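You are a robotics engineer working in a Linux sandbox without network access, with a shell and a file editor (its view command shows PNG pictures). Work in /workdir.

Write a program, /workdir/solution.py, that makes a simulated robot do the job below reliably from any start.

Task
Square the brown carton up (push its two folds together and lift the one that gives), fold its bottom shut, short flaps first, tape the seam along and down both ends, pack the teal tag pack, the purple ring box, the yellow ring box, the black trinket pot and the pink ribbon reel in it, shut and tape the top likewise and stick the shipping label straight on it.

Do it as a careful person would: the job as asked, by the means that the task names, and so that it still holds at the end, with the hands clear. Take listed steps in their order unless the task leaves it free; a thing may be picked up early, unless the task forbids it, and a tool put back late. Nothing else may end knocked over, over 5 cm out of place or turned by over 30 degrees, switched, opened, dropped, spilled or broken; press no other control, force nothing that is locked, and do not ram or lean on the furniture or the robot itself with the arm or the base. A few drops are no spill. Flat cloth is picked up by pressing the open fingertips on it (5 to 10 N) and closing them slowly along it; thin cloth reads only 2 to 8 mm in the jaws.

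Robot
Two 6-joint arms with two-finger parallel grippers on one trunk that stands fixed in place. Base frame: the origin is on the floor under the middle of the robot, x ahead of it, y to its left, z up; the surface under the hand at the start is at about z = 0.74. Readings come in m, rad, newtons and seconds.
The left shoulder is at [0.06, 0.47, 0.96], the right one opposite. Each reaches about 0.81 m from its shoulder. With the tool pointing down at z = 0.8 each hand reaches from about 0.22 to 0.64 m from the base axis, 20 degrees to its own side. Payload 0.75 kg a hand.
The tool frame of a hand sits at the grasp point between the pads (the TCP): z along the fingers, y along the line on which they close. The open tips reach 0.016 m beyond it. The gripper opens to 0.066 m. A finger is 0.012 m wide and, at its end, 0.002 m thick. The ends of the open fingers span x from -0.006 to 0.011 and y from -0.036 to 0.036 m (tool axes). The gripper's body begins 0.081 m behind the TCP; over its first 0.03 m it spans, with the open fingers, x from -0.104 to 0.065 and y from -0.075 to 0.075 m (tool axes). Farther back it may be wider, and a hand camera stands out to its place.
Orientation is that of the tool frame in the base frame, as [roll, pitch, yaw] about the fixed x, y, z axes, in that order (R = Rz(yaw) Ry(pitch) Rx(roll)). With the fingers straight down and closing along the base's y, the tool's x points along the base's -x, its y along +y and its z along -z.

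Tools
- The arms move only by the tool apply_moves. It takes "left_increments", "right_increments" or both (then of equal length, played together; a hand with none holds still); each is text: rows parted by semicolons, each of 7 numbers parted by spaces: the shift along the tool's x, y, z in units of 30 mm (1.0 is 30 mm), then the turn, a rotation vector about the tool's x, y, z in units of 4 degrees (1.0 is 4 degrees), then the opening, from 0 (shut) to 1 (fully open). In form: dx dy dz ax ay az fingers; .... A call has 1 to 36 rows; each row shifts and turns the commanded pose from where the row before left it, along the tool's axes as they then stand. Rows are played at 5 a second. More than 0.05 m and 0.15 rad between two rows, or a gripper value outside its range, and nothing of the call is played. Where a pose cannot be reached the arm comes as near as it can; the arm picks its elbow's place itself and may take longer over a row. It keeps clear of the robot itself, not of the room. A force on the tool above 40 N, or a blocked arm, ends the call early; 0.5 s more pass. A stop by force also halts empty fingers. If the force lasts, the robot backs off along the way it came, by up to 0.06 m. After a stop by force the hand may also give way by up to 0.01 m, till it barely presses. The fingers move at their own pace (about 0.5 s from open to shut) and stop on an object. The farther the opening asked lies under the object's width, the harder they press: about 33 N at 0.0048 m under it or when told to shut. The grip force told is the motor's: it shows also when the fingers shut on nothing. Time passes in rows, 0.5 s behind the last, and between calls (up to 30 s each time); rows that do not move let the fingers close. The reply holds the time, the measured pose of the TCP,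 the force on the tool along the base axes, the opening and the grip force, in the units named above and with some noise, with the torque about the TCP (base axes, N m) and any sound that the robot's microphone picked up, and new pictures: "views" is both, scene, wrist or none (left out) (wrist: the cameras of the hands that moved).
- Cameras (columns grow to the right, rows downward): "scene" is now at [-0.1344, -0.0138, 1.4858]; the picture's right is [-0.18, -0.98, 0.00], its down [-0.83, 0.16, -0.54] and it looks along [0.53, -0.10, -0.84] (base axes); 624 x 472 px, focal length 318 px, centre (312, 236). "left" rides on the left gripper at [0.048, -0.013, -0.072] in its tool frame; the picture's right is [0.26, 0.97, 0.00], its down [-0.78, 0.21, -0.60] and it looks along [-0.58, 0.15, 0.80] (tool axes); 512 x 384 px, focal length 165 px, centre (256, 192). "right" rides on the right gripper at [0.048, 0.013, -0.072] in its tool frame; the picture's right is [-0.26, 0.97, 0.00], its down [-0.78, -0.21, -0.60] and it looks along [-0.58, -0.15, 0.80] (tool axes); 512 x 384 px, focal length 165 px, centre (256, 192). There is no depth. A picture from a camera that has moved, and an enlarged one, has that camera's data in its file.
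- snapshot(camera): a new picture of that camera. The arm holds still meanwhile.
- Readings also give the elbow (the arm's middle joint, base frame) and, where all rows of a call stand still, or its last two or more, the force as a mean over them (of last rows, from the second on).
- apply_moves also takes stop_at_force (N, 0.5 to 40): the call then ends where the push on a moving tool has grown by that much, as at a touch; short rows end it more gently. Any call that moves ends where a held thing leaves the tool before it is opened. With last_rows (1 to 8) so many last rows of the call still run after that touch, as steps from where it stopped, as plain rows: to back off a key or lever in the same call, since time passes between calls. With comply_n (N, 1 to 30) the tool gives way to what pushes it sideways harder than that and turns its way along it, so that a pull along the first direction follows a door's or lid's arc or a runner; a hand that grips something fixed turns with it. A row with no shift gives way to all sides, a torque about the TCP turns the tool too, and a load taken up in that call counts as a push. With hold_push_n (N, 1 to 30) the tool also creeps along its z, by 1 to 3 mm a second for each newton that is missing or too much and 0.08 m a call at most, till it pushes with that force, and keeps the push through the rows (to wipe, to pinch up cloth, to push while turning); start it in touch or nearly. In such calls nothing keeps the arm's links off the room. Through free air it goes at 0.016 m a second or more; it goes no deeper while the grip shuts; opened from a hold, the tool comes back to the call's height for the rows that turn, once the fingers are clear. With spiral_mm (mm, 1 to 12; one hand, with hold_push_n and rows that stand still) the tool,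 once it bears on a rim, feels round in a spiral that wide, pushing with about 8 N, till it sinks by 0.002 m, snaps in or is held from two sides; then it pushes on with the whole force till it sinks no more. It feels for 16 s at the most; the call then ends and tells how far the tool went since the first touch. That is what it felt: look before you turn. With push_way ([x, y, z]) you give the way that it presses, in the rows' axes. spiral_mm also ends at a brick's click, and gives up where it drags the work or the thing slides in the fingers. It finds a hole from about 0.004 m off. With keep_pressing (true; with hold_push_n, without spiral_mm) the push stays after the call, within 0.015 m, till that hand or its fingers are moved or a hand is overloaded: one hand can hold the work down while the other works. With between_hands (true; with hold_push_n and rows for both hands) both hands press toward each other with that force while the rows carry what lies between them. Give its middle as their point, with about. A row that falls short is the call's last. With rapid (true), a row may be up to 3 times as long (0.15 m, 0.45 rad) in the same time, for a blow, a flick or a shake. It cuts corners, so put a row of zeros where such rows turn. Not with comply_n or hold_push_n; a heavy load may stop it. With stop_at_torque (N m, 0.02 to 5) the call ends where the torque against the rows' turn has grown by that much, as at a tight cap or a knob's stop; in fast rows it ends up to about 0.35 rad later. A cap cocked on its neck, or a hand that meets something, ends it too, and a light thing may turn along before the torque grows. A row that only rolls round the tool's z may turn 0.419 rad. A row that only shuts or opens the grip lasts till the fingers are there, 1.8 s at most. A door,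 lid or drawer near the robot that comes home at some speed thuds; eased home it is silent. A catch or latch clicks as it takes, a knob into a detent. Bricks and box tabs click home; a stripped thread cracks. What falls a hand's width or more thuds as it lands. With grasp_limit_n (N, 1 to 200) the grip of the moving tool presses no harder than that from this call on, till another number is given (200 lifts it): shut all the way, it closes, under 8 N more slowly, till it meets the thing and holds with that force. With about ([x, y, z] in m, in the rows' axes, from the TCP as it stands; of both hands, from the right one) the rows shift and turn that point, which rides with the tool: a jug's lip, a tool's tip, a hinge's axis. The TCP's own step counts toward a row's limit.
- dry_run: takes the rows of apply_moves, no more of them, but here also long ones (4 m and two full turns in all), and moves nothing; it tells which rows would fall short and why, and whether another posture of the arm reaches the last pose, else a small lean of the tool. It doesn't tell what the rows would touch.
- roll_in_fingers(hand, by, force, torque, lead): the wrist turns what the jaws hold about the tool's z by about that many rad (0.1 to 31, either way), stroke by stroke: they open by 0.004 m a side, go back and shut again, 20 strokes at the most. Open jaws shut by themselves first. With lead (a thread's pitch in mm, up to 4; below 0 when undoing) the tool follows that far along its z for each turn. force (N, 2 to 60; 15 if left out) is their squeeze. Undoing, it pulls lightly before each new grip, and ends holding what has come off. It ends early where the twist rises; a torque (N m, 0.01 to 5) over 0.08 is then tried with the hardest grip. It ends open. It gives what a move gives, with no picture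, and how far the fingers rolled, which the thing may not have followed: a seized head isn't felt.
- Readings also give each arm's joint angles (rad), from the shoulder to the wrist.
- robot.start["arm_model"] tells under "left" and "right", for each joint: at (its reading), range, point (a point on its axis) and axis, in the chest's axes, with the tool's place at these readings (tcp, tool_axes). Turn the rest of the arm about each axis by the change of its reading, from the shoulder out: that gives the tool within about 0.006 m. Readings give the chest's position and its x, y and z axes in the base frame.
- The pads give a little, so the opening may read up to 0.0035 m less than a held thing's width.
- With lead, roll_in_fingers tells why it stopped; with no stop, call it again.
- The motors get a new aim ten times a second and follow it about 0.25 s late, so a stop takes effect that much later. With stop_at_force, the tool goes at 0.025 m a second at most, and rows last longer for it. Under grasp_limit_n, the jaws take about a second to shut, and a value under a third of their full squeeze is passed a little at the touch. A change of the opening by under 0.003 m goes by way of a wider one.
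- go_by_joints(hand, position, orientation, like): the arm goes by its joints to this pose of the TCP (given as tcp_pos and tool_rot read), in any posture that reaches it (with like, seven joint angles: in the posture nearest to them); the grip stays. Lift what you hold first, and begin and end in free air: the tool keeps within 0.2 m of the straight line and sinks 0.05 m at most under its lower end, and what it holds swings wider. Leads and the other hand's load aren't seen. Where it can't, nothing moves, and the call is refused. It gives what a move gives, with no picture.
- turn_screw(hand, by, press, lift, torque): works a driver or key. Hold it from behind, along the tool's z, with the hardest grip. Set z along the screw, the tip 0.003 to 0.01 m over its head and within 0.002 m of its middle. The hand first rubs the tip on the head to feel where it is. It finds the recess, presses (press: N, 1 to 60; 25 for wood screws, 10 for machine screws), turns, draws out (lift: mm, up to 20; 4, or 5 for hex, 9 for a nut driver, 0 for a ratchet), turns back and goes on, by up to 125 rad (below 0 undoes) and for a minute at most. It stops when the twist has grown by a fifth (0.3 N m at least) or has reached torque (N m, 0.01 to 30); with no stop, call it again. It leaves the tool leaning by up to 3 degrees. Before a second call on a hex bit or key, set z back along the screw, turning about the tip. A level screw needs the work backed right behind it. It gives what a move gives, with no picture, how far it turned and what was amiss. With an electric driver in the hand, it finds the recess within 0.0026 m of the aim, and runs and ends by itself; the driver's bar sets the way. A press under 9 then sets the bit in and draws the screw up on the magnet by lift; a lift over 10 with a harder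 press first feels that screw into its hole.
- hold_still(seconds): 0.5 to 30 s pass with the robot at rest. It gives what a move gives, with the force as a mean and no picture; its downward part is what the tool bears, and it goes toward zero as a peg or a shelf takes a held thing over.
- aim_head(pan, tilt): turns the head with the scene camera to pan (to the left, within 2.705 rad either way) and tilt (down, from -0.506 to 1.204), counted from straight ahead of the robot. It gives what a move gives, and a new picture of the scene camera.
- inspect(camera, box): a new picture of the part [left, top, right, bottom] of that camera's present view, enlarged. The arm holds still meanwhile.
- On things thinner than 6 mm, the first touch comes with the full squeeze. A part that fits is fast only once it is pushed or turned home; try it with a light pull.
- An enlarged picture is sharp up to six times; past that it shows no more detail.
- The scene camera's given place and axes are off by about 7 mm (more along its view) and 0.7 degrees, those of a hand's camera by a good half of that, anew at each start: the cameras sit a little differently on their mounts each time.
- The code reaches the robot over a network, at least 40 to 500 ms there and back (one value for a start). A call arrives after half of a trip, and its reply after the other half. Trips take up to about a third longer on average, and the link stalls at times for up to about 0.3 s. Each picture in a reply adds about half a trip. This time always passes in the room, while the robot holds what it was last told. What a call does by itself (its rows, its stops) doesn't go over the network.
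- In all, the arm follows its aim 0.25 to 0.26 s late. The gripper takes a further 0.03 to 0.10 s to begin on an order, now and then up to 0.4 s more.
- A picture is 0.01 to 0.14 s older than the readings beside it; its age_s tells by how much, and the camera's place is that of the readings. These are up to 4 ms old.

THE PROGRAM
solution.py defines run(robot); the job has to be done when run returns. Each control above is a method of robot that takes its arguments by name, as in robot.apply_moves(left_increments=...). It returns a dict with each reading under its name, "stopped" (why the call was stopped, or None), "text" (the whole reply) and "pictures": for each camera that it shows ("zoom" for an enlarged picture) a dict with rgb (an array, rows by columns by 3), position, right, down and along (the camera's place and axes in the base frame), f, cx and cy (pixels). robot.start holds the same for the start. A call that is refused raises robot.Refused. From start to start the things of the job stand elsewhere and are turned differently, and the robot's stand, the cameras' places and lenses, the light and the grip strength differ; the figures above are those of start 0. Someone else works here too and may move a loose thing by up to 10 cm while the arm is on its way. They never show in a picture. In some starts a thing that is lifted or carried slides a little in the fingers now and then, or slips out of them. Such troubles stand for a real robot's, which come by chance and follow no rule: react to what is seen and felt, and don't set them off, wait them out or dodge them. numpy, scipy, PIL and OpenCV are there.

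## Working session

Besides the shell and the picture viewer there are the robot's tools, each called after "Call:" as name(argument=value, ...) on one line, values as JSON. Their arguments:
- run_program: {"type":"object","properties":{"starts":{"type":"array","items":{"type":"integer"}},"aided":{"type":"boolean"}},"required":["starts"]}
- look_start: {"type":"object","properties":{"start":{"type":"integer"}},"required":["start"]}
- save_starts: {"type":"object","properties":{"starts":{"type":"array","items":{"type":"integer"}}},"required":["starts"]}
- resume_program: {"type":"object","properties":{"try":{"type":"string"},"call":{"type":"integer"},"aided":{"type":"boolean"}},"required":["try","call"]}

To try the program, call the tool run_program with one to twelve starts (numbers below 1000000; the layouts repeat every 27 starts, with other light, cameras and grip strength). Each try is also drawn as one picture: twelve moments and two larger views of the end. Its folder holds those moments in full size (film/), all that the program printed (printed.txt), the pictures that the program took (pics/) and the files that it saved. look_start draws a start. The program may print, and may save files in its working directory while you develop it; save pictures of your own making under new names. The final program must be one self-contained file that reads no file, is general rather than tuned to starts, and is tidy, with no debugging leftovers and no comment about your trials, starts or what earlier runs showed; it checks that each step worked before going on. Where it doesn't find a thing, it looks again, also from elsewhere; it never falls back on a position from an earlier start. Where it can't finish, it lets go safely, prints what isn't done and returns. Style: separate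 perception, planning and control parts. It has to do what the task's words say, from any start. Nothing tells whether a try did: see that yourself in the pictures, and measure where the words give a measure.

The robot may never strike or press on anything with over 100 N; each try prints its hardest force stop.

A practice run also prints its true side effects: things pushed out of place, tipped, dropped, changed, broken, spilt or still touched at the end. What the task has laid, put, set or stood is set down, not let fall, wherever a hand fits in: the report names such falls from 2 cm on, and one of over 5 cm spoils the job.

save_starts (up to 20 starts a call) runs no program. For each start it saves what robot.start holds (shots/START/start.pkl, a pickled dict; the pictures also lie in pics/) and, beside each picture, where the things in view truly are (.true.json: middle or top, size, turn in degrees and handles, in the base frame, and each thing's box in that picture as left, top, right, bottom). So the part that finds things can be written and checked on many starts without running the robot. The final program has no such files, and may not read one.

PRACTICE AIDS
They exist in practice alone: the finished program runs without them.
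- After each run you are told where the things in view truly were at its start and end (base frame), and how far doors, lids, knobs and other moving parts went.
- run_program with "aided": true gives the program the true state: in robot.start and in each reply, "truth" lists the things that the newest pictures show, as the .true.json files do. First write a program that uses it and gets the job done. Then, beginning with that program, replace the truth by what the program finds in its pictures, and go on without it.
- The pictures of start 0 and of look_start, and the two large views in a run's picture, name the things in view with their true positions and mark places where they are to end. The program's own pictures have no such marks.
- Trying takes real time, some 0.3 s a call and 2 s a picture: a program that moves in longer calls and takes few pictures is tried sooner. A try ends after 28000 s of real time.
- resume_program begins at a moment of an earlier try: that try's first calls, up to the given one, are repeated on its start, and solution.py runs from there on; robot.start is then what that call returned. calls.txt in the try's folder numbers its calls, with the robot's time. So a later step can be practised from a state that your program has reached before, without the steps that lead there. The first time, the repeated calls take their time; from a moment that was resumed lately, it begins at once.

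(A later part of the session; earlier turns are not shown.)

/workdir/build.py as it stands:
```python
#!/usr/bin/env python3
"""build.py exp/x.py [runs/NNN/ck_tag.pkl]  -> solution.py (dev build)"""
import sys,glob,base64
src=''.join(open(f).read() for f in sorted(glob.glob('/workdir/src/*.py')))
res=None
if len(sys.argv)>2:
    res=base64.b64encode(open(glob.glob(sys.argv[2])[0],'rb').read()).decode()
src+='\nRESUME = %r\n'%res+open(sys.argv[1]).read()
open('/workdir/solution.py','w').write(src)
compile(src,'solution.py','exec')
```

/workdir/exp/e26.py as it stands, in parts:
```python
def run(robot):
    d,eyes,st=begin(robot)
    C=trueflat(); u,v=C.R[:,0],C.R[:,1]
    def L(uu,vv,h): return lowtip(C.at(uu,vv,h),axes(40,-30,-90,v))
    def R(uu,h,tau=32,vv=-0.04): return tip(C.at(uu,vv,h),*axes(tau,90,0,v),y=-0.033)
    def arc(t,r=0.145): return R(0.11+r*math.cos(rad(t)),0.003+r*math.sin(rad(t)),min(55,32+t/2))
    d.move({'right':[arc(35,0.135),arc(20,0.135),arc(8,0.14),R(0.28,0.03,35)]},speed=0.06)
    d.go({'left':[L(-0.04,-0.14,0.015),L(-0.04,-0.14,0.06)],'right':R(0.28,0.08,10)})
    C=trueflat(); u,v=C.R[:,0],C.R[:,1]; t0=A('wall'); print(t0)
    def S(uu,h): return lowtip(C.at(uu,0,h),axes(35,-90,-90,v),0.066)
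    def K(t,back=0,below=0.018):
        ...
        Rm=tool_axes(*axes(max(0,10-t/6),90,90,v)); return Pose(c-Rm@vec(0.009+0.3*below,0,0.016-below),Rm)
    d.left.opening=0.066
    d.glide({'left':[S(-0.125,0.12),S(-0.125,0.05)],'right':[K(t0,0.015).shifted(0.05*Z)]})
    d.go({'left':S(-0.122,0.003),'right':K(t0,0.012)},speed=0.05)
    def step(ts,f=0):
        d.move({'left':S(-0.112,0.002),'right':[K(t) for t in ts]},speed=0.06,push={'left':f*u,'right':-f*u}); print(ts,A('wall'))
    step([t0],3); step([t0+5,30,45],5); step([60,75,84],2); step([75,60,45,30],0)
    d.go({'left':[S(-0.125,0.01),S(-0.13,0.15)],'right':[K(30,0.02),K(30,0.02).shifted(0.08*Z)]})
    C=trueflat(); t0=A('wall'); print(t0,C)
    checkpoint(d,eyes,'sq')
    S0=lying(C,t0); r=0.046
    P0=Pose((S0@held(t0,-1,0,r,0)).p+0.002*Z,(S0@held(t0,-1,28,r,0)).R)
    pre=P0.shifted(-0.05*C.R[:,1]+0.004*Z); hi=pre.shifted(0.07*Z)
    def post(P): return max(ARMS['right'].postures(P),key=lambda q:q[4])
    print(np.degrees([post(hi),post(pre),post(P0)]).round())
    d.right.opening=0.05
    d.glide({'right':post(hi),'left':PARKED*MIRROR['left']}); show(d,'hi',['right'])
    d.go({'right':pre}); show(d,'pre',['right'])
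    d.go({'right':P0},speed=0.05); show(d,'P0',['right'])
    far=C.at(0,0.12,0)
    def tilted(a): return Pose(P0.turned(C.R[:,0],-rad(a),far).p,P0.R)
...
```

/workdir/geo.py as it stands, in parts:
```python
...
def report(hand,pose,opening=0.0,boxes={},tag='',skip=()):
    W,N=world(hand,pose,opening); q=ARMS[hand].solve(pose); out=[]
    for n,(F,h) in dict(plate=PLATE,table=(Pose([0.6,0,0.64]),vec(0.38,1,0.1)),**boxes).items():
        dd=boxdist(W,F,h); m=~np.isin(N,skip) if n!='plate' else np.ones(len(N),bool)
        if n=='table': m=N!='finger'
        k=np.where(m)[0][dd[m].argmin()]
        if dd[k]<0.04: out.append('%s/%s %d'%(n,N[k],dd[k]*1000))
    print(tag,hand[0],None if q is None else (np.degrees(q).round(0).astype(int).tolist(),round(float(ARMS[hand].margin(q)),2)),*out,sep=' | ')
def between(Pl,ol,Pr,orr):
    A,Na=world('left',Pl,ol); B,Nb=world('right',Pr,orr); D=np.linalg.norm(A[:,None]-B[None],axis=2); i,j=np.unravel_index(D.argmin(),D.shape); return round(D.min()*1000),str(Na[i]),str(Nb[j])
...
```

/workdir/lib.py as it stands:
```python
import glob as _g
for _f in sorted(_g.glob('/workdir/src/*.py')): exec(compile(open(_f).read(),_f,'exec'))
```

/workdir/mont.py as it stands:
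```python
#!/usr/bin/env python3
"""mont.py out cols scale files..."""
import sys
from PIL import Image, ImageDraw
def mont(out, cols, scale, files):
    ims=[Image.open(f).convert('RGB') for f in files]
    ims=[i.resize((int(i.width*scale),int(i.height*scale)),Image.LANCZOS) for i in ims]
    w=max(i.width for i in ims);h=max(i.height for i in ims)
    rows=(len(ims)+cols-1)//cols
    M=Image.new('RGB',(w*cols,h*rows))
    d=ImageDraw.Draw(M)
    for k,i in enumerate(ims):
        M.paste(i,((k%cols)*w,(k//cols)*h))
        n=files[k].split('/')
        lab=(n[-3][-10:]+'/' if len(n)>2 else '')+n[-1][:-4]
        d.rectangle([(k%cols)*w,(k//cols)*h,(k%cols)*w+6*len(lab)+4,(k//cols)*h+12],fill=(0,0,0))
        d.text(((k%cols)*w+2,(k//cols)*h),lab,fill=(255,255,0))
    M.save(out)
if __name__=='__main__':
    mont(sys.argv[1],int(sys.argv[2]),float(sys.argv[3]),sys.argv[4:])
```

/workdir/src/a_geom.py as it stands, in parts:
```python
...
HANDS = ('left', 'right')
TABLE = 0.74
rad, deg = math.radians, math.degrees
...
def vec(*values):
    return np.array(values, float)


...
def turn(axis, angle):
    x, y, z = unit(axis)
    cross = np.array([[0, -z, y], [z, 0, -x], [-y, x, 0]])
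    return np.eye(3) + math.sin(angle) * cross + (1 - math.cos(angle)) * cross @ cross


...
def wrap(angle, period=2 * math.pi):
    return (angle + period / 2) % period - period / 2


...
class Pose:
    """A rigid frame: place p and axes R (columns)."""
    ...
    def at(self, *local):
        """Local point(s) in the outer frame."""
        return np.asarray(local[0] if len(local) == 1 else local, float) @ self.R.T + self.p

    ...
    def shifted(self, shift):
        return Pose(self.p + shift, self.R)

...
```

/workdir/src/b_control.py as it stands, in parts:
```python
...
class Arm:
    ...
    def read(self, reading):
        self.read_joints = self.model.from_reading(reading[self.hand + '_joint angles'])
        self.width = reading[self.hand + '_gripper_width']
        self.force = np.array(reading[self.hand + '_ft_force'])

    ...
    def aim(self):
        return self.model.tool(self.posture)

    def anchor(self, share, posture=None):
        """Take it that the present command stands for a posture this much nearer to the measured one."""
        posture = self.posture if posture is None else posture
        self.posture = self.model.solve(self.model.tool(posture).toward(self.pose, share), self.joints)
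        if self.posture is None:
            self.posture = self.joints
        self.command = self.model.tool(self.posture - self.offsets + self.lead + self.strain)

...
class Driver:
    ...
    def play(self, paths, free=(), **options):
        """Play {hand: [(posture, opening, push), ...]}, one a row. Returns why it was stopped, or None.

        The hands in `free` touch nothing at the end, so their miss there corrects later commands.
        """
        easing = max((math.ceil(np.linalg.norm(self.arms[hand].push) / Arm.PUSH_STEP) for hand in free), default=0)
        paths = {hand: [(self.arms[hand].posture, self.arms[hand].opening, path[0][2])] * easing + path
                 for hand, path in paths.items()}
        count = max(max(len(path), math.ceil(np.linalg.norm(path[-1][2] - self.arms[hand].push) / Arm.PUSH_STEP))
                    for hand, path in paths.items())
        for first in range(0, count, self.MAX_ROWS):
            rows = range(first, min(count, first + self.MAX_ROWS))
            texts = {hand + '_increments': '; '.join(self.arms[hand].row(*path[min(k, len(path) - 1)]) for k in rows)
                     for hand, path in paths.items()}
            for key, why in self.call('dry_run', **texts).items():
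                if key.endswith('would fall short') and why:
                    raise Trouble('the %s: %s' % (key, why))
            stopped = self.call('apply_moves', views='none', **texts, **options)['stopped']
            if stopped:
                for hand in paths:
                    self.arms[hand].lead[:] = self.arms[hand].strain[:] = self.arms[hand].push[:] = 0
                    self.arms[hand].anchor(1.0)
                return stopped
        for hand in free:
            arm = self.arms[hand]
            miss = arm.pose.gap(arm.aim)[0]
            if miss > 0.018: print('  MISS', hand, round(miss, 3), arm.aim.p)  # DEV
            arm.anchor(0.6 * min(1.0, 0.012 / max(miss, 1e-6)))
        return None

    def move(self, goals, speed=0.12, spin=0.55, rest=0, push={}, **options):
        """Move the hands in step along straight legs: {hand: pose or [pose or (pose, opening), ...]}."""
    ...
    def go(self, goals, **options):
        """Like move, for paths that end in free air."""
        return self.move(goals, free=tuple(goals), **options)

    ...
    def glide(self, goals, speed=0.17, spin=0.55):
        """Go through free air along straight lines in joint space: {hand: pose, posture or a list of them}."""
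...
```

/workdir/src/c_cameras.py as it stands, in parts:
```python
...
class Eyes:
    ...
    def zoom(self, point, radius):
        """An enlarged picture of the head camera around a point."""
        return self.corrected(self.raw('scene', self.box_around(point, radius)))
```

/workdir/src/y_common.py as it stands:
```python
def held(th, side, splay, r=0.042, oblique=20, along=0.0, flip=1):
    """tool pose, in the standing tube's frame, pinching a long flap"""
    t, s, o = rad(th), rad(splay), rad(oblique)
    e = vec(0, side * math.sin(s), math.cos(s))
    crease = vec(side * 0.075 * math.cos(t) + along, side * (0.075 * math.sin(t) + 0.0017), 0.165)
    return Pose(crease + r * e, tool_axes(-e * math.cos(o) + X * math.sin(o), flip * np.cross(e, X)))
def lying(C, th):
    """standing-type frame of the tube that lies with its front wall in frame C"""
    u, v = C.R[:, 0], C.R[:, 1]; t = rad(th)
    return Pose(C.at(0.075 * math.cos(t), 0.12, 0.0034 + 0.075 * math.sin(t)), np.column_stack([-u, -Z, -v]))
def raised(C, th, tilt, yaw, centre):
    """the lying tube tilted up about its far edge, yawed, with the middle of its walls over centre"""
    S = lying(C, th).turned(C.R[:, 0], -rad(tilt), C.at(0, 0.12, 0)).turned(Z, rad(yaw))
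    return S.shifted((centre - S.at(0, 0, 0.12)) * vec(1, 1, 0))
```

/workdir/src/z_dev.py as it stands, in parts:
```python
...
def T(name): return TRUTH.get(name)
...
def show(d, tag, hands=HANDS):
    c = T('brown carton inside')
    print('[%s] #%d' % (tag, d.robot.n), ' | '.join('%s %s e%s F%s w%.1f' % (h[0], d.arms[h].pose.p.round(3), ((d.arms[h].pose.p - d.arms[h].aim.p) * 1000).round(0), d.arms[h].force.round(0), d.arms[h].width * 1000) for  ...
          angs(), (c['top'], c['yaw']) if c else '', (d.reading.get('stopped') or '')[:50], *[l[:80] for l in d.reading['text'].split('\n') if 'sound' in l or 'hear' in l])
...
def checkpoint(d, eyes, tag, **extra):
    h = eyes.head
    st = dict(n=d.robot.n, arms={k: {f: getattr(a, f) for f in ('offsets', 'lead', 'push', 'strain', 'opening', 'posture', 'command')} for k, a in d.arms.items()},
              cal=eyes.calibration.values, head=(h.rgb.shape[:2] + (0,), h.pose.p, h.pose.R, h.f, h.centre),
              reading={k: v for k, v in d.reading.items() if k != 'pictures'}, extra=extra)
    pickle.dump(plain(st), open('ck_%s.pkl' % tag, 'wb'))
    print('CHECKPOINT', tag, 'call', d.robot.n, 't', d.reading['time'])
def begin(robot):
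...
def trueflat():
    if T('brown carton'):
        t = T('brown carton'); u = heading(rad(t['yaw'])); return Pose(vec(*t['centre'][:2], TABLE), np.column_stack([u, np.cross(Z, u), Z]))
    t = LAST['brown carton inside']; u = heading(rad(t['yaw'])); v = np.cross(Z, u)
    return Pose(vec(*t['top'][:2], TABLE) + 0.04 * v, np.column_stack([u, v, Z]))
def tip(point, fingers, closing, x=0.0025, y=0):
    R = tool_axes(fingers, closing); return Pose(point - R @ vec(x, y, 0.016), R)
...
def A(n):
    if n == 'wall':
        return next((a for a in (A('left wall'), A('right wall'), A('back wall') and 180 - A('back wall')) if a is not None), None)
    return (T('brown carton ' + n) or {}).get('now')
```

View /workdir/runs/039_start7/film.png

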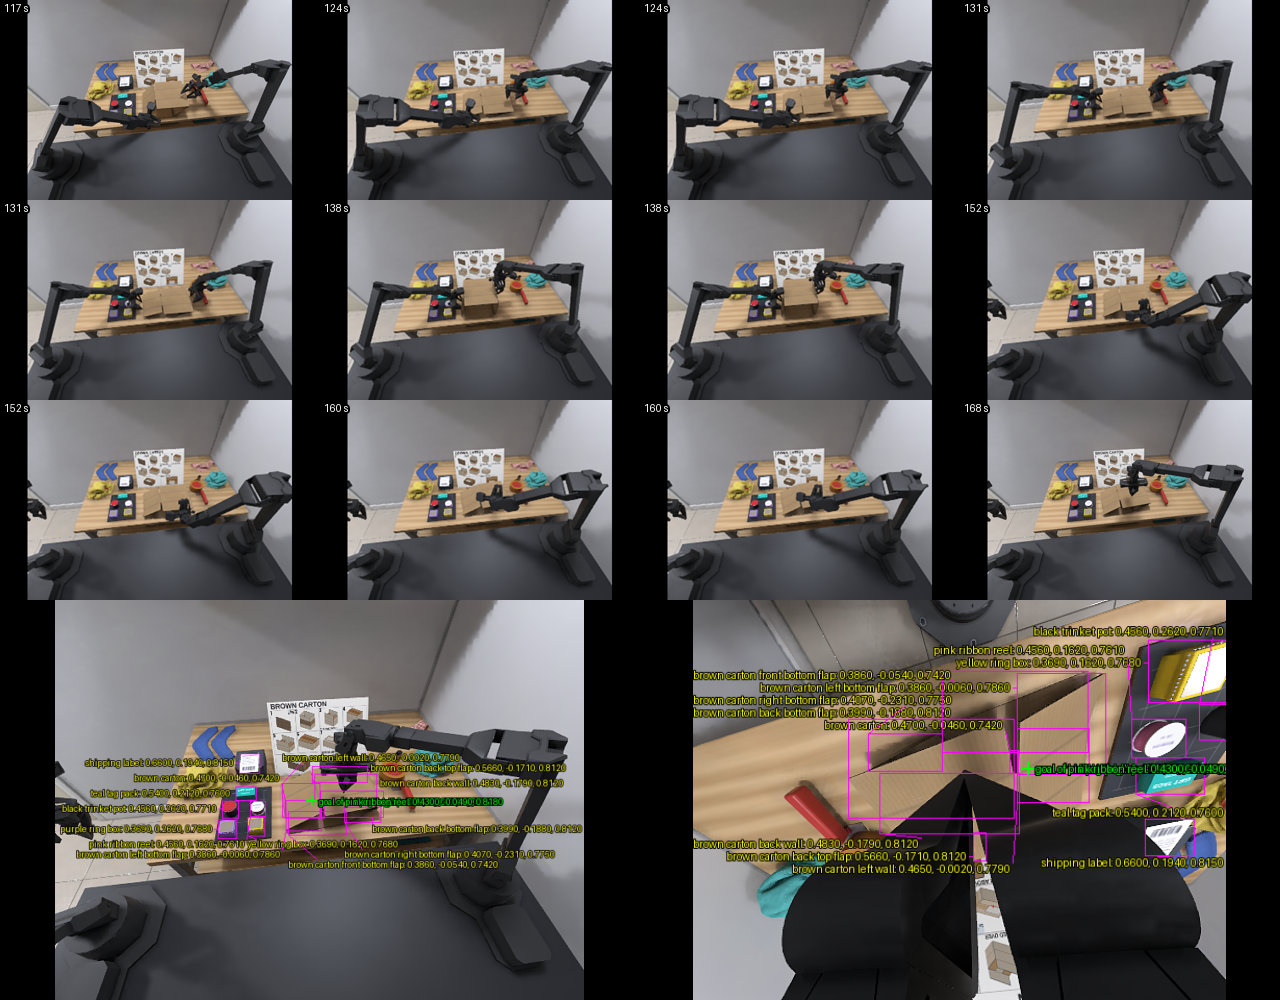

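```bash
cd /workdir && python3 - <<'E'
s=open('src/b_control.py').read()
s=s.replace("""            if miss > 0.018: print('  MISS', hand, round(miss, 3), arm.aim.p)  # DEV
            arm.anchor(0.6 * min(1.0, 0.012 / max(miss, 1e-6)))""","""            if miss > 0.018: print('  MISS', hand, round(miss, 3), arm.aim.p, self.reading['text'][:300])  # DEV
            arm.anchor(0.6 if miss < 0.02 else 1.0)""")
open('src/b_control.py','w').write(s)
s=open('exp/e26.py').read()
a=s.index("    C=trueflat(); u,v"); b=s.index("    S0=lying")
s=s[:a]+"    C=trueflat(); t0=A('wall')\n"+s[b:]
s=s.replace("pre=P0.shifted(-0.05*C.R[:,1]+0.004*Z)","pre=P0.shifted(-0.037*C.R[:,1]+0.004*Z)").replace("held(t0,-1,28,r,0)","held(t0,-1,33,r,0)")
open('exp/e27.py','w').write(s)
E
./build.py exp/e27.py runs/039_start7/ck_sq.pkl
```

```text
(no output)
```

Call:
resume_program(try="039_start7", call=118, aided=true)

```text
start 7: the program ran to its end; ended at 168 s after 20 calls; force stops 0; side effects: carton back bottom is still touched; picture: runs/040_start7/film.png
truly, at the start (base frame, m): brown carton middle [0.419, -0.052, 0.742], turned -85.0 degrees; teal tag pack middle [0.54, 0.212, 0.76], turned -90.0 degrees; brown carton inside top [0.379, -0.055, 0.818], turned -85.0 degrees; purple ring box middle [0.369, 0.262, 0.768], turned -90.0 degrees; yellow ring box middle [0.369, 0.162, 0.768], turned -90.0 degrees; black trinket pot middle [0.456, 0.262, 0.771], turned -90.0 degrees; pink ribbon reel middle [0.456, 0.162, 0.761], turned -90.0 degrees; shipping label middle [0.66, 0.194, 0.815], turned -89.0 degrees; brown carton left bottom flap middle [0.336, -0.023, 0.748], turned to 0.0 degrees (shut 90.0, open 0.0); brown carton front bottom flap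 middle [0.335, -0.058, 0.742], turned to 0.0 degrees (shut 90.0, open 0.0); black work board middle [0.454, 0.212, 0.744], turned -90.0 degrees; brown carton left wall middle [0.416, -0.017, 0.748], turned to 2.0 degrees (shut 90.0, open 0.0); brown carton back bottom flap middle [0.347, -0.208, 0.751], turned to 0.0 degrees (shut 90.0, open 0.0); brown carton back wall middle [0.431, -0.201, 0.751], turned to 178.0 degrees (shut 90.0, open 0.0); brown carton left top flap middle [0.496, -0.01, 0.748], turned to 0.0 degrees (shut 90.0, open 0.0); brown carton front top flap middle [0.502, -0.045, 0.742], turned to 0.0 degrees (shut 90.0, open 0.0)
truly, at the end (base frame, m): brown carton middle [0.465, -0.04, 0.862], turned -180.0 degrees; teal tag pack middle [0.54, 0.212, 0.76], turned -90.0 degrees; purple ring box middle [0.369, 0.262, 0.768], turned -90.0 degrees; yellow ring box middle [0.369, 0.162, 0.768], turned -90.0 degrees; black trinket pot middle [0.456, 0.262, 0.771], turned -90.0 degrees; pink ribbon reel middle [0.456, 0.162, 0.761], turned -90.0 degrees; shipping label middle [0.66, 0.194, 0.815], turned -89.0 degrees; brown carton back bottom flap middle [0.343, -0.133, 0.945], turned to -2.6 degrees (shut 90.0, open 0.0); brown carton right bottom flap middle [0.293, -0.085, 0.942], turned to -0.0 degrees (shut 90.0, open 0.0); brown carton back wall middle [0.343, -0.131, 0.861], turned to 145.0 degrees (shut 90.0, open 0.0); brown carton right wall middle [0.293, -0.084, 0.862], turned to 35.0 degrees (shut 90.0, open 0.0); brown carton front bottom flap middle [0.465, -0.04, 0.946], turned to 0.2 degrees (shut 90.0, open 0.0); brown carton back top flap middle [0.343, -0.13, 0.778], turned to 0.0 degrees (shut 90.0, open 0.0); brown carton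 left bottom flap middle [0.52, -0.094, 0.941], turned to -13.1 degrees (shut 90.0, open 0.0); brown carton right top flap middle [0.294, -0.084, 0.782], turned to 0.8 degrees (shut 90.0, open 0.0); brown carton left wall middle [0.515, -0.086, 0.862], turned to 35.0 degrees (shut 90.0, open 0.0)
truly, parts that move: brown carton left bottom flap turns from 90 (shut) to 0 (open) degrees: 0 at the start, -13.1 to 0 on the way, -13.1 at the end; brown carton front bottom flap turns from 90 (shut) to 0 (open) degrees: 0 at the start, -0.7 to 0.2 on the way, 0.2 at the end; brown carton left wall turns from 90 (shut) to 0 (open) degrees: 2 at the start, 2 to 86.7 on the way, 35 at the end; brown carton back bottom flap turns from 90 (shut) to 0 (open) degrees: 0 at the start, -5.1 to 0 on the way, -2.6 at the end; brown carton back wall turns from 90 (shut) to 0 (open) degrees: 178 at the start, 93.3 to 178 on the way, 145 at the end; brown carton left top flap turns from 90 (shut) to 0 (open) degrees: 0 at the start, -0.4 to 0 on the way, -0.4 at the end; brown carton front top flap turns from 90 (shut) to 0 (open) degrees: 0 at the start, 0 to 0 on the way, 0 at the end; brown carton right wall turns from 90 (shut) to 0 (open) degrees: 50.6 at the start, 15.6 to 86.7 on the way, 35 at the end
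[[ 73.  11. 133. -81.  54.  45.]
 [ 73.  24. 133. -91.  53.  62.]
 [ 66.  26. 130. -97.  51.  61.]]
[hi] #120 r [ 0.315 -0.19   0.895] e[ 0. -0.  0.] F[ 1.  3. -2.] w50.1 bw=150 rw=30 lbf=-13 lw=30  
[pre] #122 r [ 0.314 -0.188  0.826] e[0. 1. 0.] F[-1. -2.  2.] w50.1 bw=150 rw=30 lbf=-13 lw=30  
[P0] #124 r [ 0.354 -0.19   0.819] e[ 1. -0. -1.] F[-1. -3.  1.] w50.1 bw=150 rw=30 lbf=-13 lw=30  
[grip] #126 r [ 0.382 -0.191  0.877] e[ 0. -2.  1.] F[-1.  1. -2.] w2.6 bbf=-5 bw=164 rw=16 lbf=-13 ([0.441, -0.046, 0.88], -90.0) 
CHECKPOINT pinch call 126 t 157.4
[t30] #128 r [ 0.358 -0.18   0.922] e[-1. -2. -2.] F[-1. -3.  1.] w2.6 bbf=-2 bw=148 rw=32 lbf=-13 ([0.439, -0.073, 0.888], -110.0) 
{'name': 'brown carton', 'centre': [0.434, -0.072, 0.801], 'size': [0.22, 0.091, 0.004], 'yaw': -110.0, 'tilt': 30, 'foot_top_z': [0.776, 0.827]}
[t45] #130 r [ 0.357 -0.164  0.952] e[-1. -2. -2.] F[-1. -4. -0.] w2.6 bbf=-2 bw=147 rw=33 lbf=-13 ([0.466, -0.093, 0.909], -134.0) 
{'name': 'brown carton', 'centre': [0.446, -0.074, 0.827], 'size': [0.22, 0.091, 0.004], 'yaw': -134.0, 'tilt': 46, 'foot_top_z': [0.792, 0.861]}
[t60] #132 r [ 0.359 -0.155  0.969] e[-1. -2. -2.] F[-3. -5. -1.] w2.6 bw=146 rw=34 lbf=-13 ([0.478, -0.114, 0.919], -155.0) 
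{'name': 'brown carton', 'centre': [0.457, -0.07, 0.847], 'size': [0.22, 0.091, 0.004], 'yaw': -155.0, 'tilt': 61, 'foot_top_z': [0.806, 0.888]}
[t75] #134 r [ 0.354 -0.148  0.968] e[-1. -3. -5.] F[ 3.  4. -0.] w2.6 bw=145 rw=35 lbf=-13 ([0.475, -0.123, 0.915], -170.0) 
{'name': 'brown carton', 'centre': [0.463, -0.059, 0.859], 'size': [0.22, 0.091, 0.004], 'yaw': -170.0, 'tilt': 76, 'foot_top_z': [0.813, 0.904]}
[t90] #136 r [ 0.344 -0.138  0.955] e[-1. -2. -4.] F[ 4.  4. -0.] w2.6 bw=145 rw=35 lbf=-13 ([0.468, -0.121, 0.904], -180.0) 
{'name': 'brown carton', 'centre': [0.467, -0.044, 0.866], 'size': [0.22, 0.091, 0.004], 'yaw': -180.0, 'tilt': 91, 'foot_top_z': [0.821, 0.912]}
[down] #138 r [ 0.343 -0.135  0.952] e[-2.  1.  1.] F[-2.  2. 10.] w2.6 bbf=-3 bw=145 rw=35 lbf=-13 ([0.466, -0.117, 0.901], -180.0) 
{'name': 'brown carton', 'centre': [0.465, -0.04, 0.862], 'size': [0.22, 0.091, 0.004], 'yaw': -180.0, 'tilt': 90, 'foot_top_z': [0.816, 0.908]}
CHECKPOINT stand call 138 t 167.8
```

```bash
cd /workdir && ls runs/040_start7
cat > tmp/c.py <<'E'
from geo import *
S=Pose(vec(0.405,-0.087,TABLE))
for th,sp in ((35,20),(60,25),(90,25),(130,25),(172,25)):
    L=S@held(th,1,sp,0.046,20,-0.02); R=S@held(th,-1,sp,0.046,0)
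    report('left',L,0.003,tag='th%d'%th); report('right',R,0.003); print('   ',between(L,0.003,R,0.003))
L=S@held(35,1,20,0.046,20,-0.02); R=S@held(35,-1,3,0.046,0); print(between(L,0.04,R,0.003)); report('left',L.shifted(0.06*Z),0.04); report('left',L.shifted(-0.06*L.R[:,2]),0.04)
E
python3 - < tmp/c.py
```

```text
calls.txt
ck_pinch.pkl
ck_stand.pkl
film
film.png
printed.txt
solution.py
th35 | l | ([-54, 40, 55, 6, 57, -59], 0.44)
 | r | ([42, 8, 104, 18, 56, 33], 0.99)
    (38, 'rail', 'rail')
th60 | l | ([-53, 29, 75, 3, 44, -59], 0.63)
 | r | ([35, 8, 106, 25, 54, 22], 1.01)
    (93, 'rail', 'rail')
th90 | l | ([-56, 24, 85, 5, 40, -64], 0.73)
 | r | ([30, 12, 100, 26, 57, 18], 0.93)
    (118, 'rail', 'rail')
th130 | l | ([-62, 22, 87, 11, 40, -73], 0.76)
 | r | ([29, 21, 86, 25, 62, 20], 0.77)
    (126, 'rail', 'rail')
th172 | l | ([-68, 28, 78, 14, 45, -79], 0.65)
 | r | ([32, 30, 71, 23, 66, 25], 0.61)
    (91, 'd405', 'rail')
(21, 'rail', 'rail')
 | l | ([-54, 40, 44, 5, 69, -58], 0.44)
 | l | ([-54, 32, 59, 6, 61, -59], 0.58)
```

```bash
cd /workdir && cat > exp/e28.py <<'E'
def run(robot):
    d,eyes,st=begin(robot)
    f=T('brown carton')['centre']; b=T('brown carton back wall')['centre']; t0=A('wall')
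    S=Pose(vec((f[0]+b[0])/2,(f[1]+b[1])/2,TABLE+0.003)); r=0.046
    def Lp(th,sp): return S@held(th,1,sp,r,18,-0.02)
    def Rp(th,sp): return S@held(th,-1,sp,r,0)
    d.move({'right':Rp(t0,3)}); show(d,'r',['right'])
    P0=Pose(Lp(t0,4).p,Lp(t0,28).R)
    d.left.opening=0.05
    d.glide({'left':[P0.shifted(vec(-0.03,0.1,0.08)),P0.shifted(0.055*Z)]}); show(d,'hi',['left'])
    d.go({'left':P0.shifted(0.04*Z)}); d.go({'left':P0},speed=0.06); show(d,'P0')
    d.move({'left':[(Pose(Lp(t0,s).p,P0.R),o) for s,o in ((10,0.03),(17,0.015),(23,0.006),(25,0))],'right':[Rp(t0,s) for s in (10,17,23,25)]},rest=2); show(d,'grip')
    checkpoint(d,eyes,'two',S=S,t0=t0)
    for th in (50,70,90,110,130,145,160,170):
        d.move({'left':Lp(th,25),'right':Rp(th,25)},speed=0.05); show(d,'th%d'%th)
    eyes.zoom(S.at(0,0,0.18),0.25)
    checkpoint(d,eyes,'flat',S=S)
    for th in (150,130,110,90):
        d.move({'left':Lp(th,25),'right':Rp(th,25)},speed=0.05); show(d,'th%d'%th)
    checkpoint(d,eyes,'back',S=S)
    d.move({'left':[Lp(90,10),(Lp(90,10),0.04)],'right':[Rp(90,10),(Rp(90,10),0.04)]},rest=2); show(d,'open')
    d.go({'left':Lp(90,10).shifted(vec(0,0.02,0.08)),'right':Rp(90,10).shifted(vec(0,-0.02,0.08))}); show(d,'up')
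    checkpoint(d,eyes,'square',S=S)
E
./build.py exp/e28.py runs/040_start7/ck_stand.pkl
```

```text
(no output)
```

Call:
resume_program(try="040_start7", call=138, aided=true)

```text
start 7: the program ran to its end; ended at 204 s after 39 calls; force stops 0; side effects: none; picture: runs/041_start7/film.png
truly, at the start (base frame, m): brown carton middle [0.419, -0.052, 0.742], turned -85.0 degrees; teal tag pack middle [0.54, 0.212, 0.76], turned -90.0 degrees; brown carton inside top [0.379, -0.055, 0.818], turned -85.0 degrees; purple ring box middle [0.369, 0.262, 0.768], turned -90.0 degrees; yellow ring box middle [0.369, 0.162, 0.768], turned -90.0 degrees; black trinket pot middle [0.456, 0.262, 0.771], turned -90.0 degrees; pink ribbon reel middle [0.456, 0.162, 0.761], turned -90.0 degrees; shipping label middle [0.66, 0.194, 0.815], turned -89.0 degrees; brown carton left bottom flap middle [0.336, -0.023, 0.748], turned to 0.0 degrees (shut 90.0, open 0.0); brown carton front bottom flap middle [0.335, -0.058, 0.742], turned to 0.0 degrees (shut 90.0, open 0.0); black work board middle [0.454, 0.212, 0.744], turned -90.0 degrees; brown carton left wall middle [0.416, -0.017, 0.748], turned to 2.0 degrees (shut 90.0, open 0.0); brown carton back bottom flap middle [0.347, -0.208, 0.751], turned to 0.0 degrees (shut 90.0, open 0.0); brown carton back wall middle [0.431, -0.201, 0.751], turned to 178.0 degrees (shut 90.0, open 0.0); brown carton left top flap middle [0.496, -0.01, 0.748], turned to 0.0 degrees (shut 90.0, open 0.0); brown carton front top flap middle [0.502, -0.045, 0.742], turned to 0.0 degrees (shut 90.0, open 0.0)
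truly, at the end (base frame, m): brown carton middle [0.403, -0.006, 0.861], turned -179.0 degrees; teal tag pack middle [0.54, 0.212, 0.76], turned -90.0 degrees; brown carton inside top [0.403, -0.083, 0.901], turned -179.0 degrees; purple ring box middle [0.369, 0.262, 0.768], turned -90.0 degrees; yellow ring box middle [0.369, 0.162, 0.768], turned -90.0 degrees; black trinket pot middle [0.456, 0.262, 0.771], turned -90.0 degrees; pink ribbon reel middle [0.456, 0.162, 0.761], turned -90.0 degrees; shipping label middle [0.66, 0.194, 0.815], turned -89.0 degrees; brown carton back bottom flap middle [0.401, -0.166, 0.945], turned to -9.9 degrees (shut 90.0, open 0.0); brown carton front bottom flap middle [0.402, 0.0, 0.945], turned to -8.7 degrees (shut 90.0, open 0.0); brown carton right bottom flap middle [0.29, -0.084, 0.941], turned to -0.0 degrees (shut 90.0, open 0.0); brown carton back wall middle [0.401, -0.16, 0.861], turned to 91.3 degrees (shut 90.0, open 0.0); brown carton left bottom flap middle [0.522, -0.082, 0.94], turned to -13.1 degrees (shut 90.0, open 0.0); brown carton right wall middle [0.29, -0.084, 0.861], turned to 88.7 degrees (shut 90.0, open 0.0); brown carton left wall middle [0.514, -0.081, 0.861], turned to 88.7 degrees (shut 90.0, open 0.0); brown carton back top flap middle [0.401, -0.16, 0.778], turned to -0.4 degrees (shut 90.0, open 0.0)
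truly, parts that move: brown carton left bottom flap turns from 90 (shut) to 0 (open) degrees: 0 at the start, -13.1 to 0 on the way, -13.1 at the end; brown carton front bottom flap turns from 90 (shut) to 0 (open) degrees: 0 at the start, -21.9 to 0.2 on the way, -8.7 at the end; brown carton left wall turns from 90 (shut) to 0 (open) degrees: 2 at the start, 2 to 135 on the way, 88.7 at the end; brown carton back bottom flap turns from 90 (shut) to 0 (open) degrees: 0 at the start, -22.6 to 0 on the way, -9.9 at the end; brown carton back wall turns from 90 (shut) to 0 (open) degrees: 178 at the start, 45 to 178 on the way, 91.3 at the end; brown carton left top flap turns from 90 (shut) to 0 (open) degrees: 0 at the start, -0.4 to 0 on the way, -0.4 at the end; brown carton front top flap turns from 90 (shut) to 0 (open) degrees: 0 at the start, 0 to 2.4 on the way, 0.6 at the end; brown carton right bottom flap turns from 90 (shut) to 0 (open) degrees: -0 at the start, -0 to -0 on the way, -0 at the end
.  1. -1.] w2.6 bbf=-22 fbf=-20 bw=95 lbf=-13 ftf=1 lw=85 ([0.407, -0.082, 0.901], -177.0) 
[th110] #156 l [0.364 0.008 0.948] e[ 6.  2. -2.] F[ 5. -6.  1.] w3.0 | r [ 0.422 -0.174  0.948] e[-8.  3. -2.] F[-7. -1.  2.] w2.9 bbf=-22 fbf=-20 bw=78 lbf=-13 lw=102 ftf=1 ([0.387, -0.082, 0.901], -177.0) 
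[th130] #158 l [ 0.342 -0.001  0.948] e[ 6.  5. -2.] F[ 4. -2.  0.] w3.0 | r [ 0.447 -0.163  0.948] e[-6.  1. -2.] F[-8. -3.  2.] w2.9 bbf=-22 fbf=-20 bw=58 lbf=-13 lw=122 ([0.364, -0.093, 0.901], -177.0) 
[th145] #160 l [ 0.332 -0.013  0.947] e[10.  8. -2.] F[-1.  6.  0.] w3.0 | r [ 0.461 -0.153  0.948] e[-4. -3. -2.] F[-7. -5.  2.] w2.9 bbf=-22 fbf=-20 bw=45 lbf=-13 lw=135 ([0.354, -0.105, 0.901], -177.0) 
[th160] #162 l [ 0.338 -0.021  0.948] e[24. 17. -2.] F[-1. 12.  1.] w3.3 | r [ 0.477 -0.148  0.949] e[  2. -16.  -1.] F[ -8. -12.   4.] w3.8 bbf=-20 fbf=-19 bw=45 lbf=-13 lw=135 ([0.367, -0.11, 0.901], -173.0) 
[th170] #164 l [ 0.34  -0.029  0.947] e[30. 22. -3.] F[-1. 16.  3.] w4.0 | r [ 0.488 -0.146  0.948] e[ 10. -26.  -2.] F[ -6. -15.   6.] w4.8 bbf=-20 fbf=-20 bw=45 lbf=-13 lw=135 btf=-1 ([0.376, -0.117, 0.901], -168.0) 
CHECKPOINT flat call 165 t 193.2
[th150] #167 l [ 0.332 -0.02   0.948] e[13.  7. -2.] F[ 4. -4.  1.] w3.2 | r [ 0.469 -0.15   0.948] e[-0. -6. -2.] F[3. 1. 1.] w3.5 bbf=-21 fbf=-21 bw=45 lbf=-13 rw=135 lw=135 btf=-1 ([0.36, -0.11, 0.901], -174.0) 
[th130] #169 l [ 0.339 -0.006  0.948] e[ 4.  1. -1.] F[ 4. -6.  0.] w2.7 | r [ 0.449 -0.162  0.948] e[-3.  2. -2.] F[4. 4. 1.] w2.6 bbf=-22 fbf=-20 bw=55 lbf=-13 rw=125 lw=125 ([0.361, -0.097, 0.901], -177.0) 
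[th110] #171 l [0.359 0.005 0.948] e[ 0. -1. -2.] F[ 2. -5. -0.] w2.8 | r [ 0.426 -0.174  0.948] e[-3.  3. -2.] F[3. 6. 0.] w2.7 bbf=-23 fbf=-21 bw=72 lbf=-13 rw=108 lw=108 ([0.379, -0.087, 0.901], -178.0) 
[th90] #173 l [0.382 0.009 0.948] e[-2. -1. -2.] F[-3.  2.  0.] w2.8 | r [ 0.4   -0.181  0.948] e[-4.  1. -2.] F[ 5.  4. -1.] w2.7 bbf=-22 fbf=-22 bw=90 lbf=-13 rw=90 lw=90 ([0.401, -0.084, 0.902], -179.0) 
CHECKPOINT back call 173 t 200.1
[open] #175 l [ 0.386 -0.001  0.954] e[ 2. -0.  1.] F[-3.  5. -1.] w40.6 | r [ 0.403 -0.173  0.951] e[-1. -2. -2.] F[-4. -4. -1.] w40.6 bbf=-10 fbf=-9 bw=91 lbf=-13 rw=89 lw=89 ([0.403, -0.083, 0.901], -179.0) 
[up] #177 l [0.384 0.021 1.031] e[ 0.  1. -1.] F[-0. -2. -2.] w40.6 | r [ 0.403 -0.194  1.03 ] e[-1. -1. -1.] F[-1.  0. -2.] w40.6 bbf=-10 fbf=-9 bw=91 lbf=-13 rw=89 lw=89 ([0.403, -0.083, 0.901], -179.0) 
CHECKPOINT square call 177 t 204.3
```

```bash
cd /workdir
ls runs/00[3-9]*/pics/*.png | head -70; ls runs/00[3-9]*/*.png | grep -v film | head -30; ls pics
```

```text
runs/003_start0/pics/000_left.png
runs/003_start0/pics/000_right.png
runs/003_start0/pics/000_scene.png
runs/003_start0/pics/003_scene.png
runs/003_start0/pics/004_zoom.png
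runs/003_start0/pics/005_zoom.png
runs/003_start0/pics/006_zoom.png
runs/003_start0/pics/007_zoom.png
runs/003_start0/pics/008_zoom.png
runs/003_start0/pics/009_zoom.png
runs/003_start0/pics/010_zoom.png
runs/003_start0/pics/011_zoom.png
runs/003_start0/pics/012_zoom.png
runs/004_start0/pics/000_left.png
runs/004_start0/pics/000_right.png
runs/004_start0/pics/000_scene.png
runs/004_start0/pics/003_scene.png
runs/004_start0/pics/004_zoom.png
runs/004_start0/pics/006_right.png
runs/004_start0/pics/007_zoom.png
runs/004_start0/pics/009_right.png
runs/004_start0/pics/010_zoom.png
runs/004_start0/pics/013_right.png
runs/004_start0/pics/014_zoom.png
runs/004_start0/pics/016_right.png
runs/004_start0/pics/017_zoom.png
runs/004_start0/pics/019_right.png
runs/004_start0/pics/020_zoom.png
runs/005_start0/pics/000_left.png
runs/005_start0/pics/000_right.png
runs/005_start0/pics/000_scene.png
runs/005_start0/pics/022_right.png
runs/005_start0/pics/024_scene.png
runs/005_start0/pics/025_scene.png
runs/005_start0/pics/026_scene.png
runs/005_start0/pics/027_scene.png
runs/005_start0/pics/029_right.png
runs/005_start0/pics/032_right.png
runs/006_start0/pics/000_left.png
runs/006_start0/pics/000_right.png
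runs/006_start0/pics/000_scene.png
runs/006_start0/pics/002_scene.png
runs/006_start0/pics/006_right.png
runs/006_start0/pics/012_zoom.png
runs/006_start0/pics/013_right.png
runs/006_start0/pics/017_zoom.png
runs/006_start0/pics/018_right.png
runs/006_start0/pics/020_zoom.png
runs/006_start0/pics/021_right.png
runs/007_start0/pics/000_left.png
runs/007_start0/pics/000_right.png
runs/007_start0/pics/000_scene.png
runs/007_start0/pics/002_scene.png
runs/007_start0/pics/006_right.png
runs/007_start0/pics/010_zoom.png
runs/008_start0/pics/000_left.png
runs/008_start0/pics/000_right.png
runs/008_start0/pics/000_scene.png
runs/008_start0/pics/002_scene.png
runs/008_start0/pics/006_right.png
runs/008_start0/pics/010_zoom.png
runs/008_start0/pics/013_zoom.png
runs/008_start0/pics/014_right.png
runs/008_start0/pics/018_zoom.png
runs/008_start0/pics/024_zoom.png
runs/008_start0/pics/028_zoom.png
runs/008_start0/pics/030_zoom.png
runs/009_start0/pics/000_left.png
runs/009_start0/pics/000_right.png
runs/009_start0/pics/000_scene.png
```

```bash
cd /workdir && ls runs/009_start0/pics/*.png; ./mont.py tmp/m.png 3 0.8 runs/004_start0/pics/{004_zoom,006_right,009_right}.png runs/008_start0/pics/{013_zoom,014_right,018_zoom}.png; cat exp/e7.py | head -60
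```

```text
runs/009_start0/pics/000_left.png
runs/009_start0/pics/000_right.png
runs/009_start0/pics/000_scene.png
runs/009_start0/pics/002_scene.png
runs/009_start0/pics/007_zoom.png
runs/009_start0/pics/011_zoom.png
runs/009_start0/pics/016_left.png
runs/009_start0/pics/017_zoom.png
runs/009_start0/pics/020_left.png
runs/009_start0/pics/021_zoom.png
runs/009_start0/pics/025_left.png
runs/009_start0/pics/026_zoom.png
runs/009_start0/pics/030_left.png
runs/009_start0/pics/031_zoom.png
runs/009_start0/pics/033_left.png
runs/009_start0/pics/034_zoom.png
def run(robot):
    d,st=begin(robot)
    head(d,-0.25,0.9)
    C=carton(d); u,v=C.R[:,0],C.R[:,1]
    Lp=tip(C.at(-0.125,-0.03,0.03),u*0.4-Z,v)
    Rp=tip(C.at(0.30,0.0,0.02),-u*0.5-Z,-v)
    print(chk('right',[Rp]))
    d.glide({'left':Lp.shifted(Z*0.05),'right':Rp.shifted(Z*0.05)})
    d.move({'left':Lp,'right':Rp})
    wz(d,'left',C.at(-0.11,-0.045,0.004),0.02)
    wz(d,'right',C.at(0.26,-0.045,0.004),0.02)
    Rp=tip(C.at(0.26,-0.10,0.035),v*0.0-Z,u)
    d.move({'right':d.aim['right'].shifted(Z*0.05)})
    d.glide({'right':Rp.shifted(Z*0.03)}); d.move({'right':Rp})
    wz(d,'right',C.at(0.255,-0.12,0.004),0.02)
    zoom(d,C.at(-0.09,-0.09,0.004),0.06)
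    zoom(d,C.at(0.08,-0.10,0.004),0.06)
```

View /workdir/tmp/m.png

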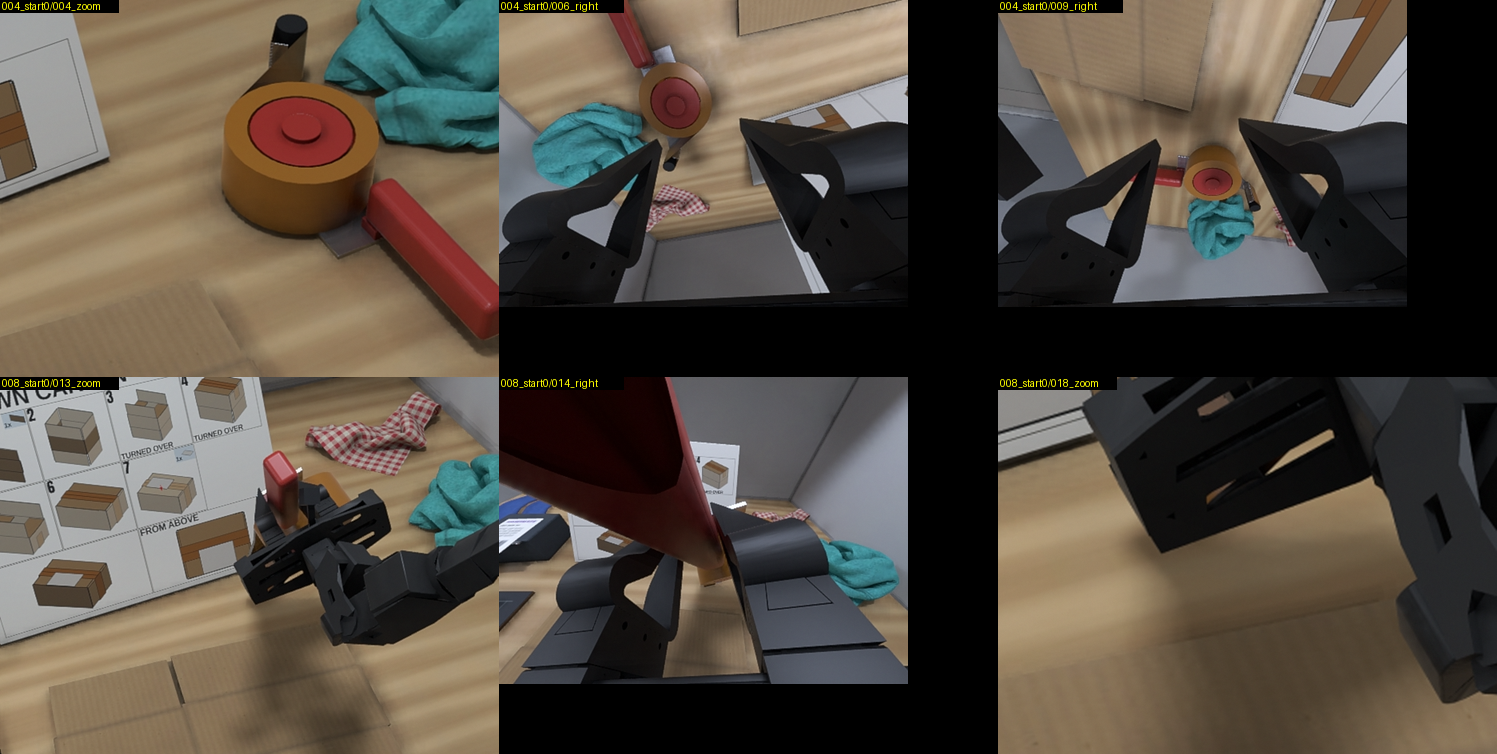

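```bash
cd /workdir && ./mont.py tmp/m.png 3 0.8 runs/004_start0/pics/{007_zoom,010_zoom,014_zoom,017_zoom,020_zoom}.png runs/009_start0/pics/020_left.png
```

```text
(no output)
```

View /workdir/tmp/m.png

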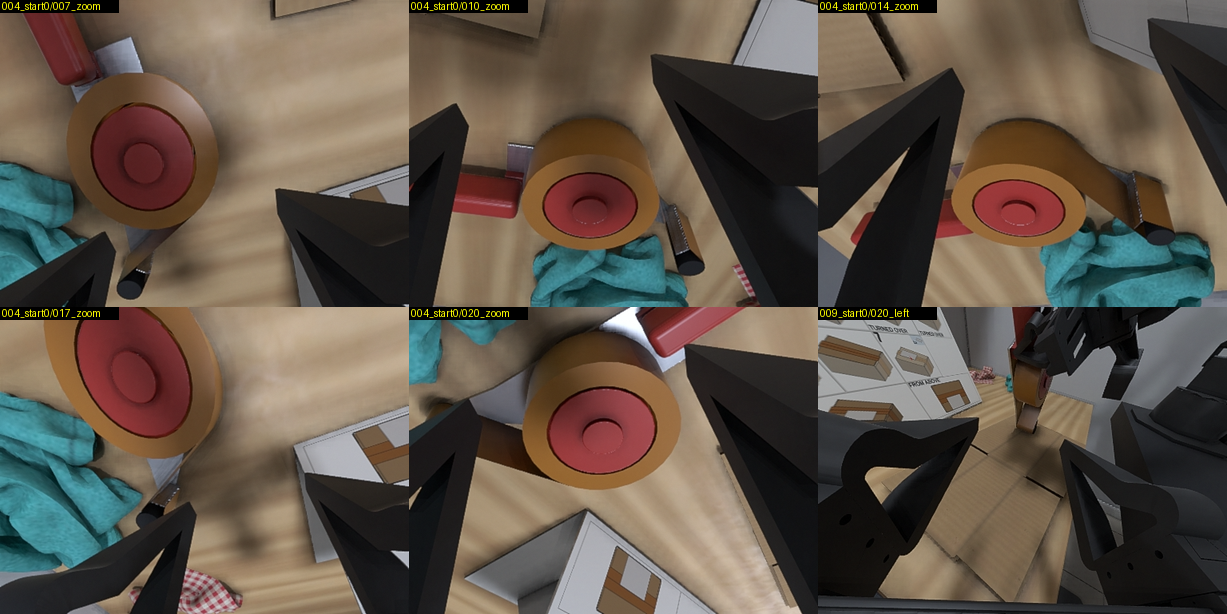

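```bash
cd /workdir && cat >> src/y_common.py <<'E'
def truebox():
    """standing frame (origin on the table, x along the seam, away from the robot) from the truth"""
    t = LAST['brown carton inside']; yaw = wrap(rad(t['yaw']), math.pi)
    return Pose(vec(*t['top'][:2], TABLE), turn(Z, yaw))
def shortpose(S, hand, out, up, crease=0.165, tau=22):
    """shut finger tips `out` beyond the crease of this hand's end wall and `up` above it"""
    e = 1 if hand == 'right' else -1
    return S @ tip(vec(e * (0.111 + out), 0, crease + up), vec(0, e * math.sin(rad(tau)), -math.cos(rad(tau))), -e * X, x=0.001)
def shortarc(S, hand, a, r=0.055, **k):
    a = rad(a); t = 0.005
    return shortpose(S, hand, -r * math.sin(a) + t * math.cos(a), r * math.cos(a) + t * math.sin(a), **k)
E
cat > exp/e29.py <<'E'
def run(robot):
    d,eyes,st=begin(robot)
    S=st['S']; r=0.046
    def Lp(th,sp): return S@held(th,1,sp,r,18,-0.02)
    def Rp(th,sp): return S@held(th,-1,sp,r,0)
    S=Pose(vec(0.365,-0.10,TABLE+0.004))
    d.move({'left':Lp(90,25),'right':Rp(90,25)},speed=0.06); show(d,'moved')
    d.move({'left':[Lp(90,a) for a in (40,55,68)],'right':[Rp(90,a) for a in (40,55,68)]}); show(d,'splay')
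    d.move({'left':[Lp(90,50),Lp(90,30),(Lp(90,30),0.04)],'right':[Rp(90,50),Rp(90,30),(Rp(90,30),0.04)]},rest=2); show(d,'open')
    d.go({h:P.shifted(-0.06*P.R[:,2]) for h,P in (('left',Lp(90,30)),('right',Rp(90,30)))}); show(d,'up')
    checkpoint(d,eyes,'splayed')
    S=truebox()
    d.left.opening=d.right.opening=0
    d.glide({h:shortpose(S,h,0.035,0.11) for h in HANDS})
    d.go({h:shortpose(S,h,0.035,0.055) for h in HANDS}); show(d,'ready')
    checkpoint(d,eyes,'ready',S=S)
    def arc(*angles,**k): d.move({h:[shortarc(S,h,a) for a in angles] for h in HANDS},speed=0.08,**k)
    def say(tag): print(tag,A('left bottom flap'),A('right bottom flap'),A('wall'),d.left.force.round(),d.right.force.round(),T('brown carton inside'))
    arc(0,20,40,60); say(60); arc(75,90); say(90); arc(70,50,30); say('rest')
    arc(50,70,90,110); say(110); arc(90,70,50); say('rest')
    arc(70,90,110,125); say(125); arc(105,85,60); say('rest')
    arc(85,105,125,138); say(138); arc(120,100,80,65); say('rest')
    d.go({h:shortpose(S,h,-0.04,0.13) for h in HANDS}); show(d,'done')
    eyes.zoom(S.at(0,0,0.16),0.2)
    checkpoint(d,eyes,'short')
E
./build.py exp/e29.py runs/041_start7/ck_back.pkl
cat > tmp/c.py <<'E'
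from geo import *
S=Pose(vec(0.365,-0.10,TABLE))
def flap(side,sp):
    F=S@Pose([0,side*.0767,.165],turn(X,-side*rad(sp)))@Pose([0,0,.0375]); return F,vec(.11,.0017,.0375)
B={'lf':flap(1,25),'rf':flap(-1,25)}
for a in (-30,0,45,90,135):
    L,R=[shortarc(S,h,a) for h in HANDS]
    report('left',L,0,B,tag=a); report('right',R,0,B); print(between(L,0,R,0))
E
python3 - < tmp/c.py
```

```text
-30 | l | ([-72, 34, 61, -7, 64, 20], 0.55)
 | r | ([33, 39, 53, 19, 77, -59], 0.47)
(135, 'rail', 'rail')
0 | l | ([-69, 36, 55, -8, 68, 23], 0.51)
 | r | ([35, 33, 61, 19, 74, -59], 0.57)
(82, 'rail', 'rail')
45 | l | ([-65, 41, 49, -10, 70, 27], 0.43) | lf/cube 36
 | r | ([37, 26, 75, 19, 67, -58], 0.69) | rf/cube 36
(20, 'rail', 'rail')
90 | l | ([-63, 44, 51, -11, 66, 30], 0.38) | lf/cube 13
 | r | ([39, 25, 84, 20, 58, -60], 0.71) | rf/cube 13
(19, 'rail', 'd405')
135 | l | ([-64, 44, 58, -11, 58, 30], 0.37) | lf/cube -1
 | r | ([38, 29, 85, 21, 54, -63], 0.63) | rf/cube -1
(25, 'rail', 'rail')
```

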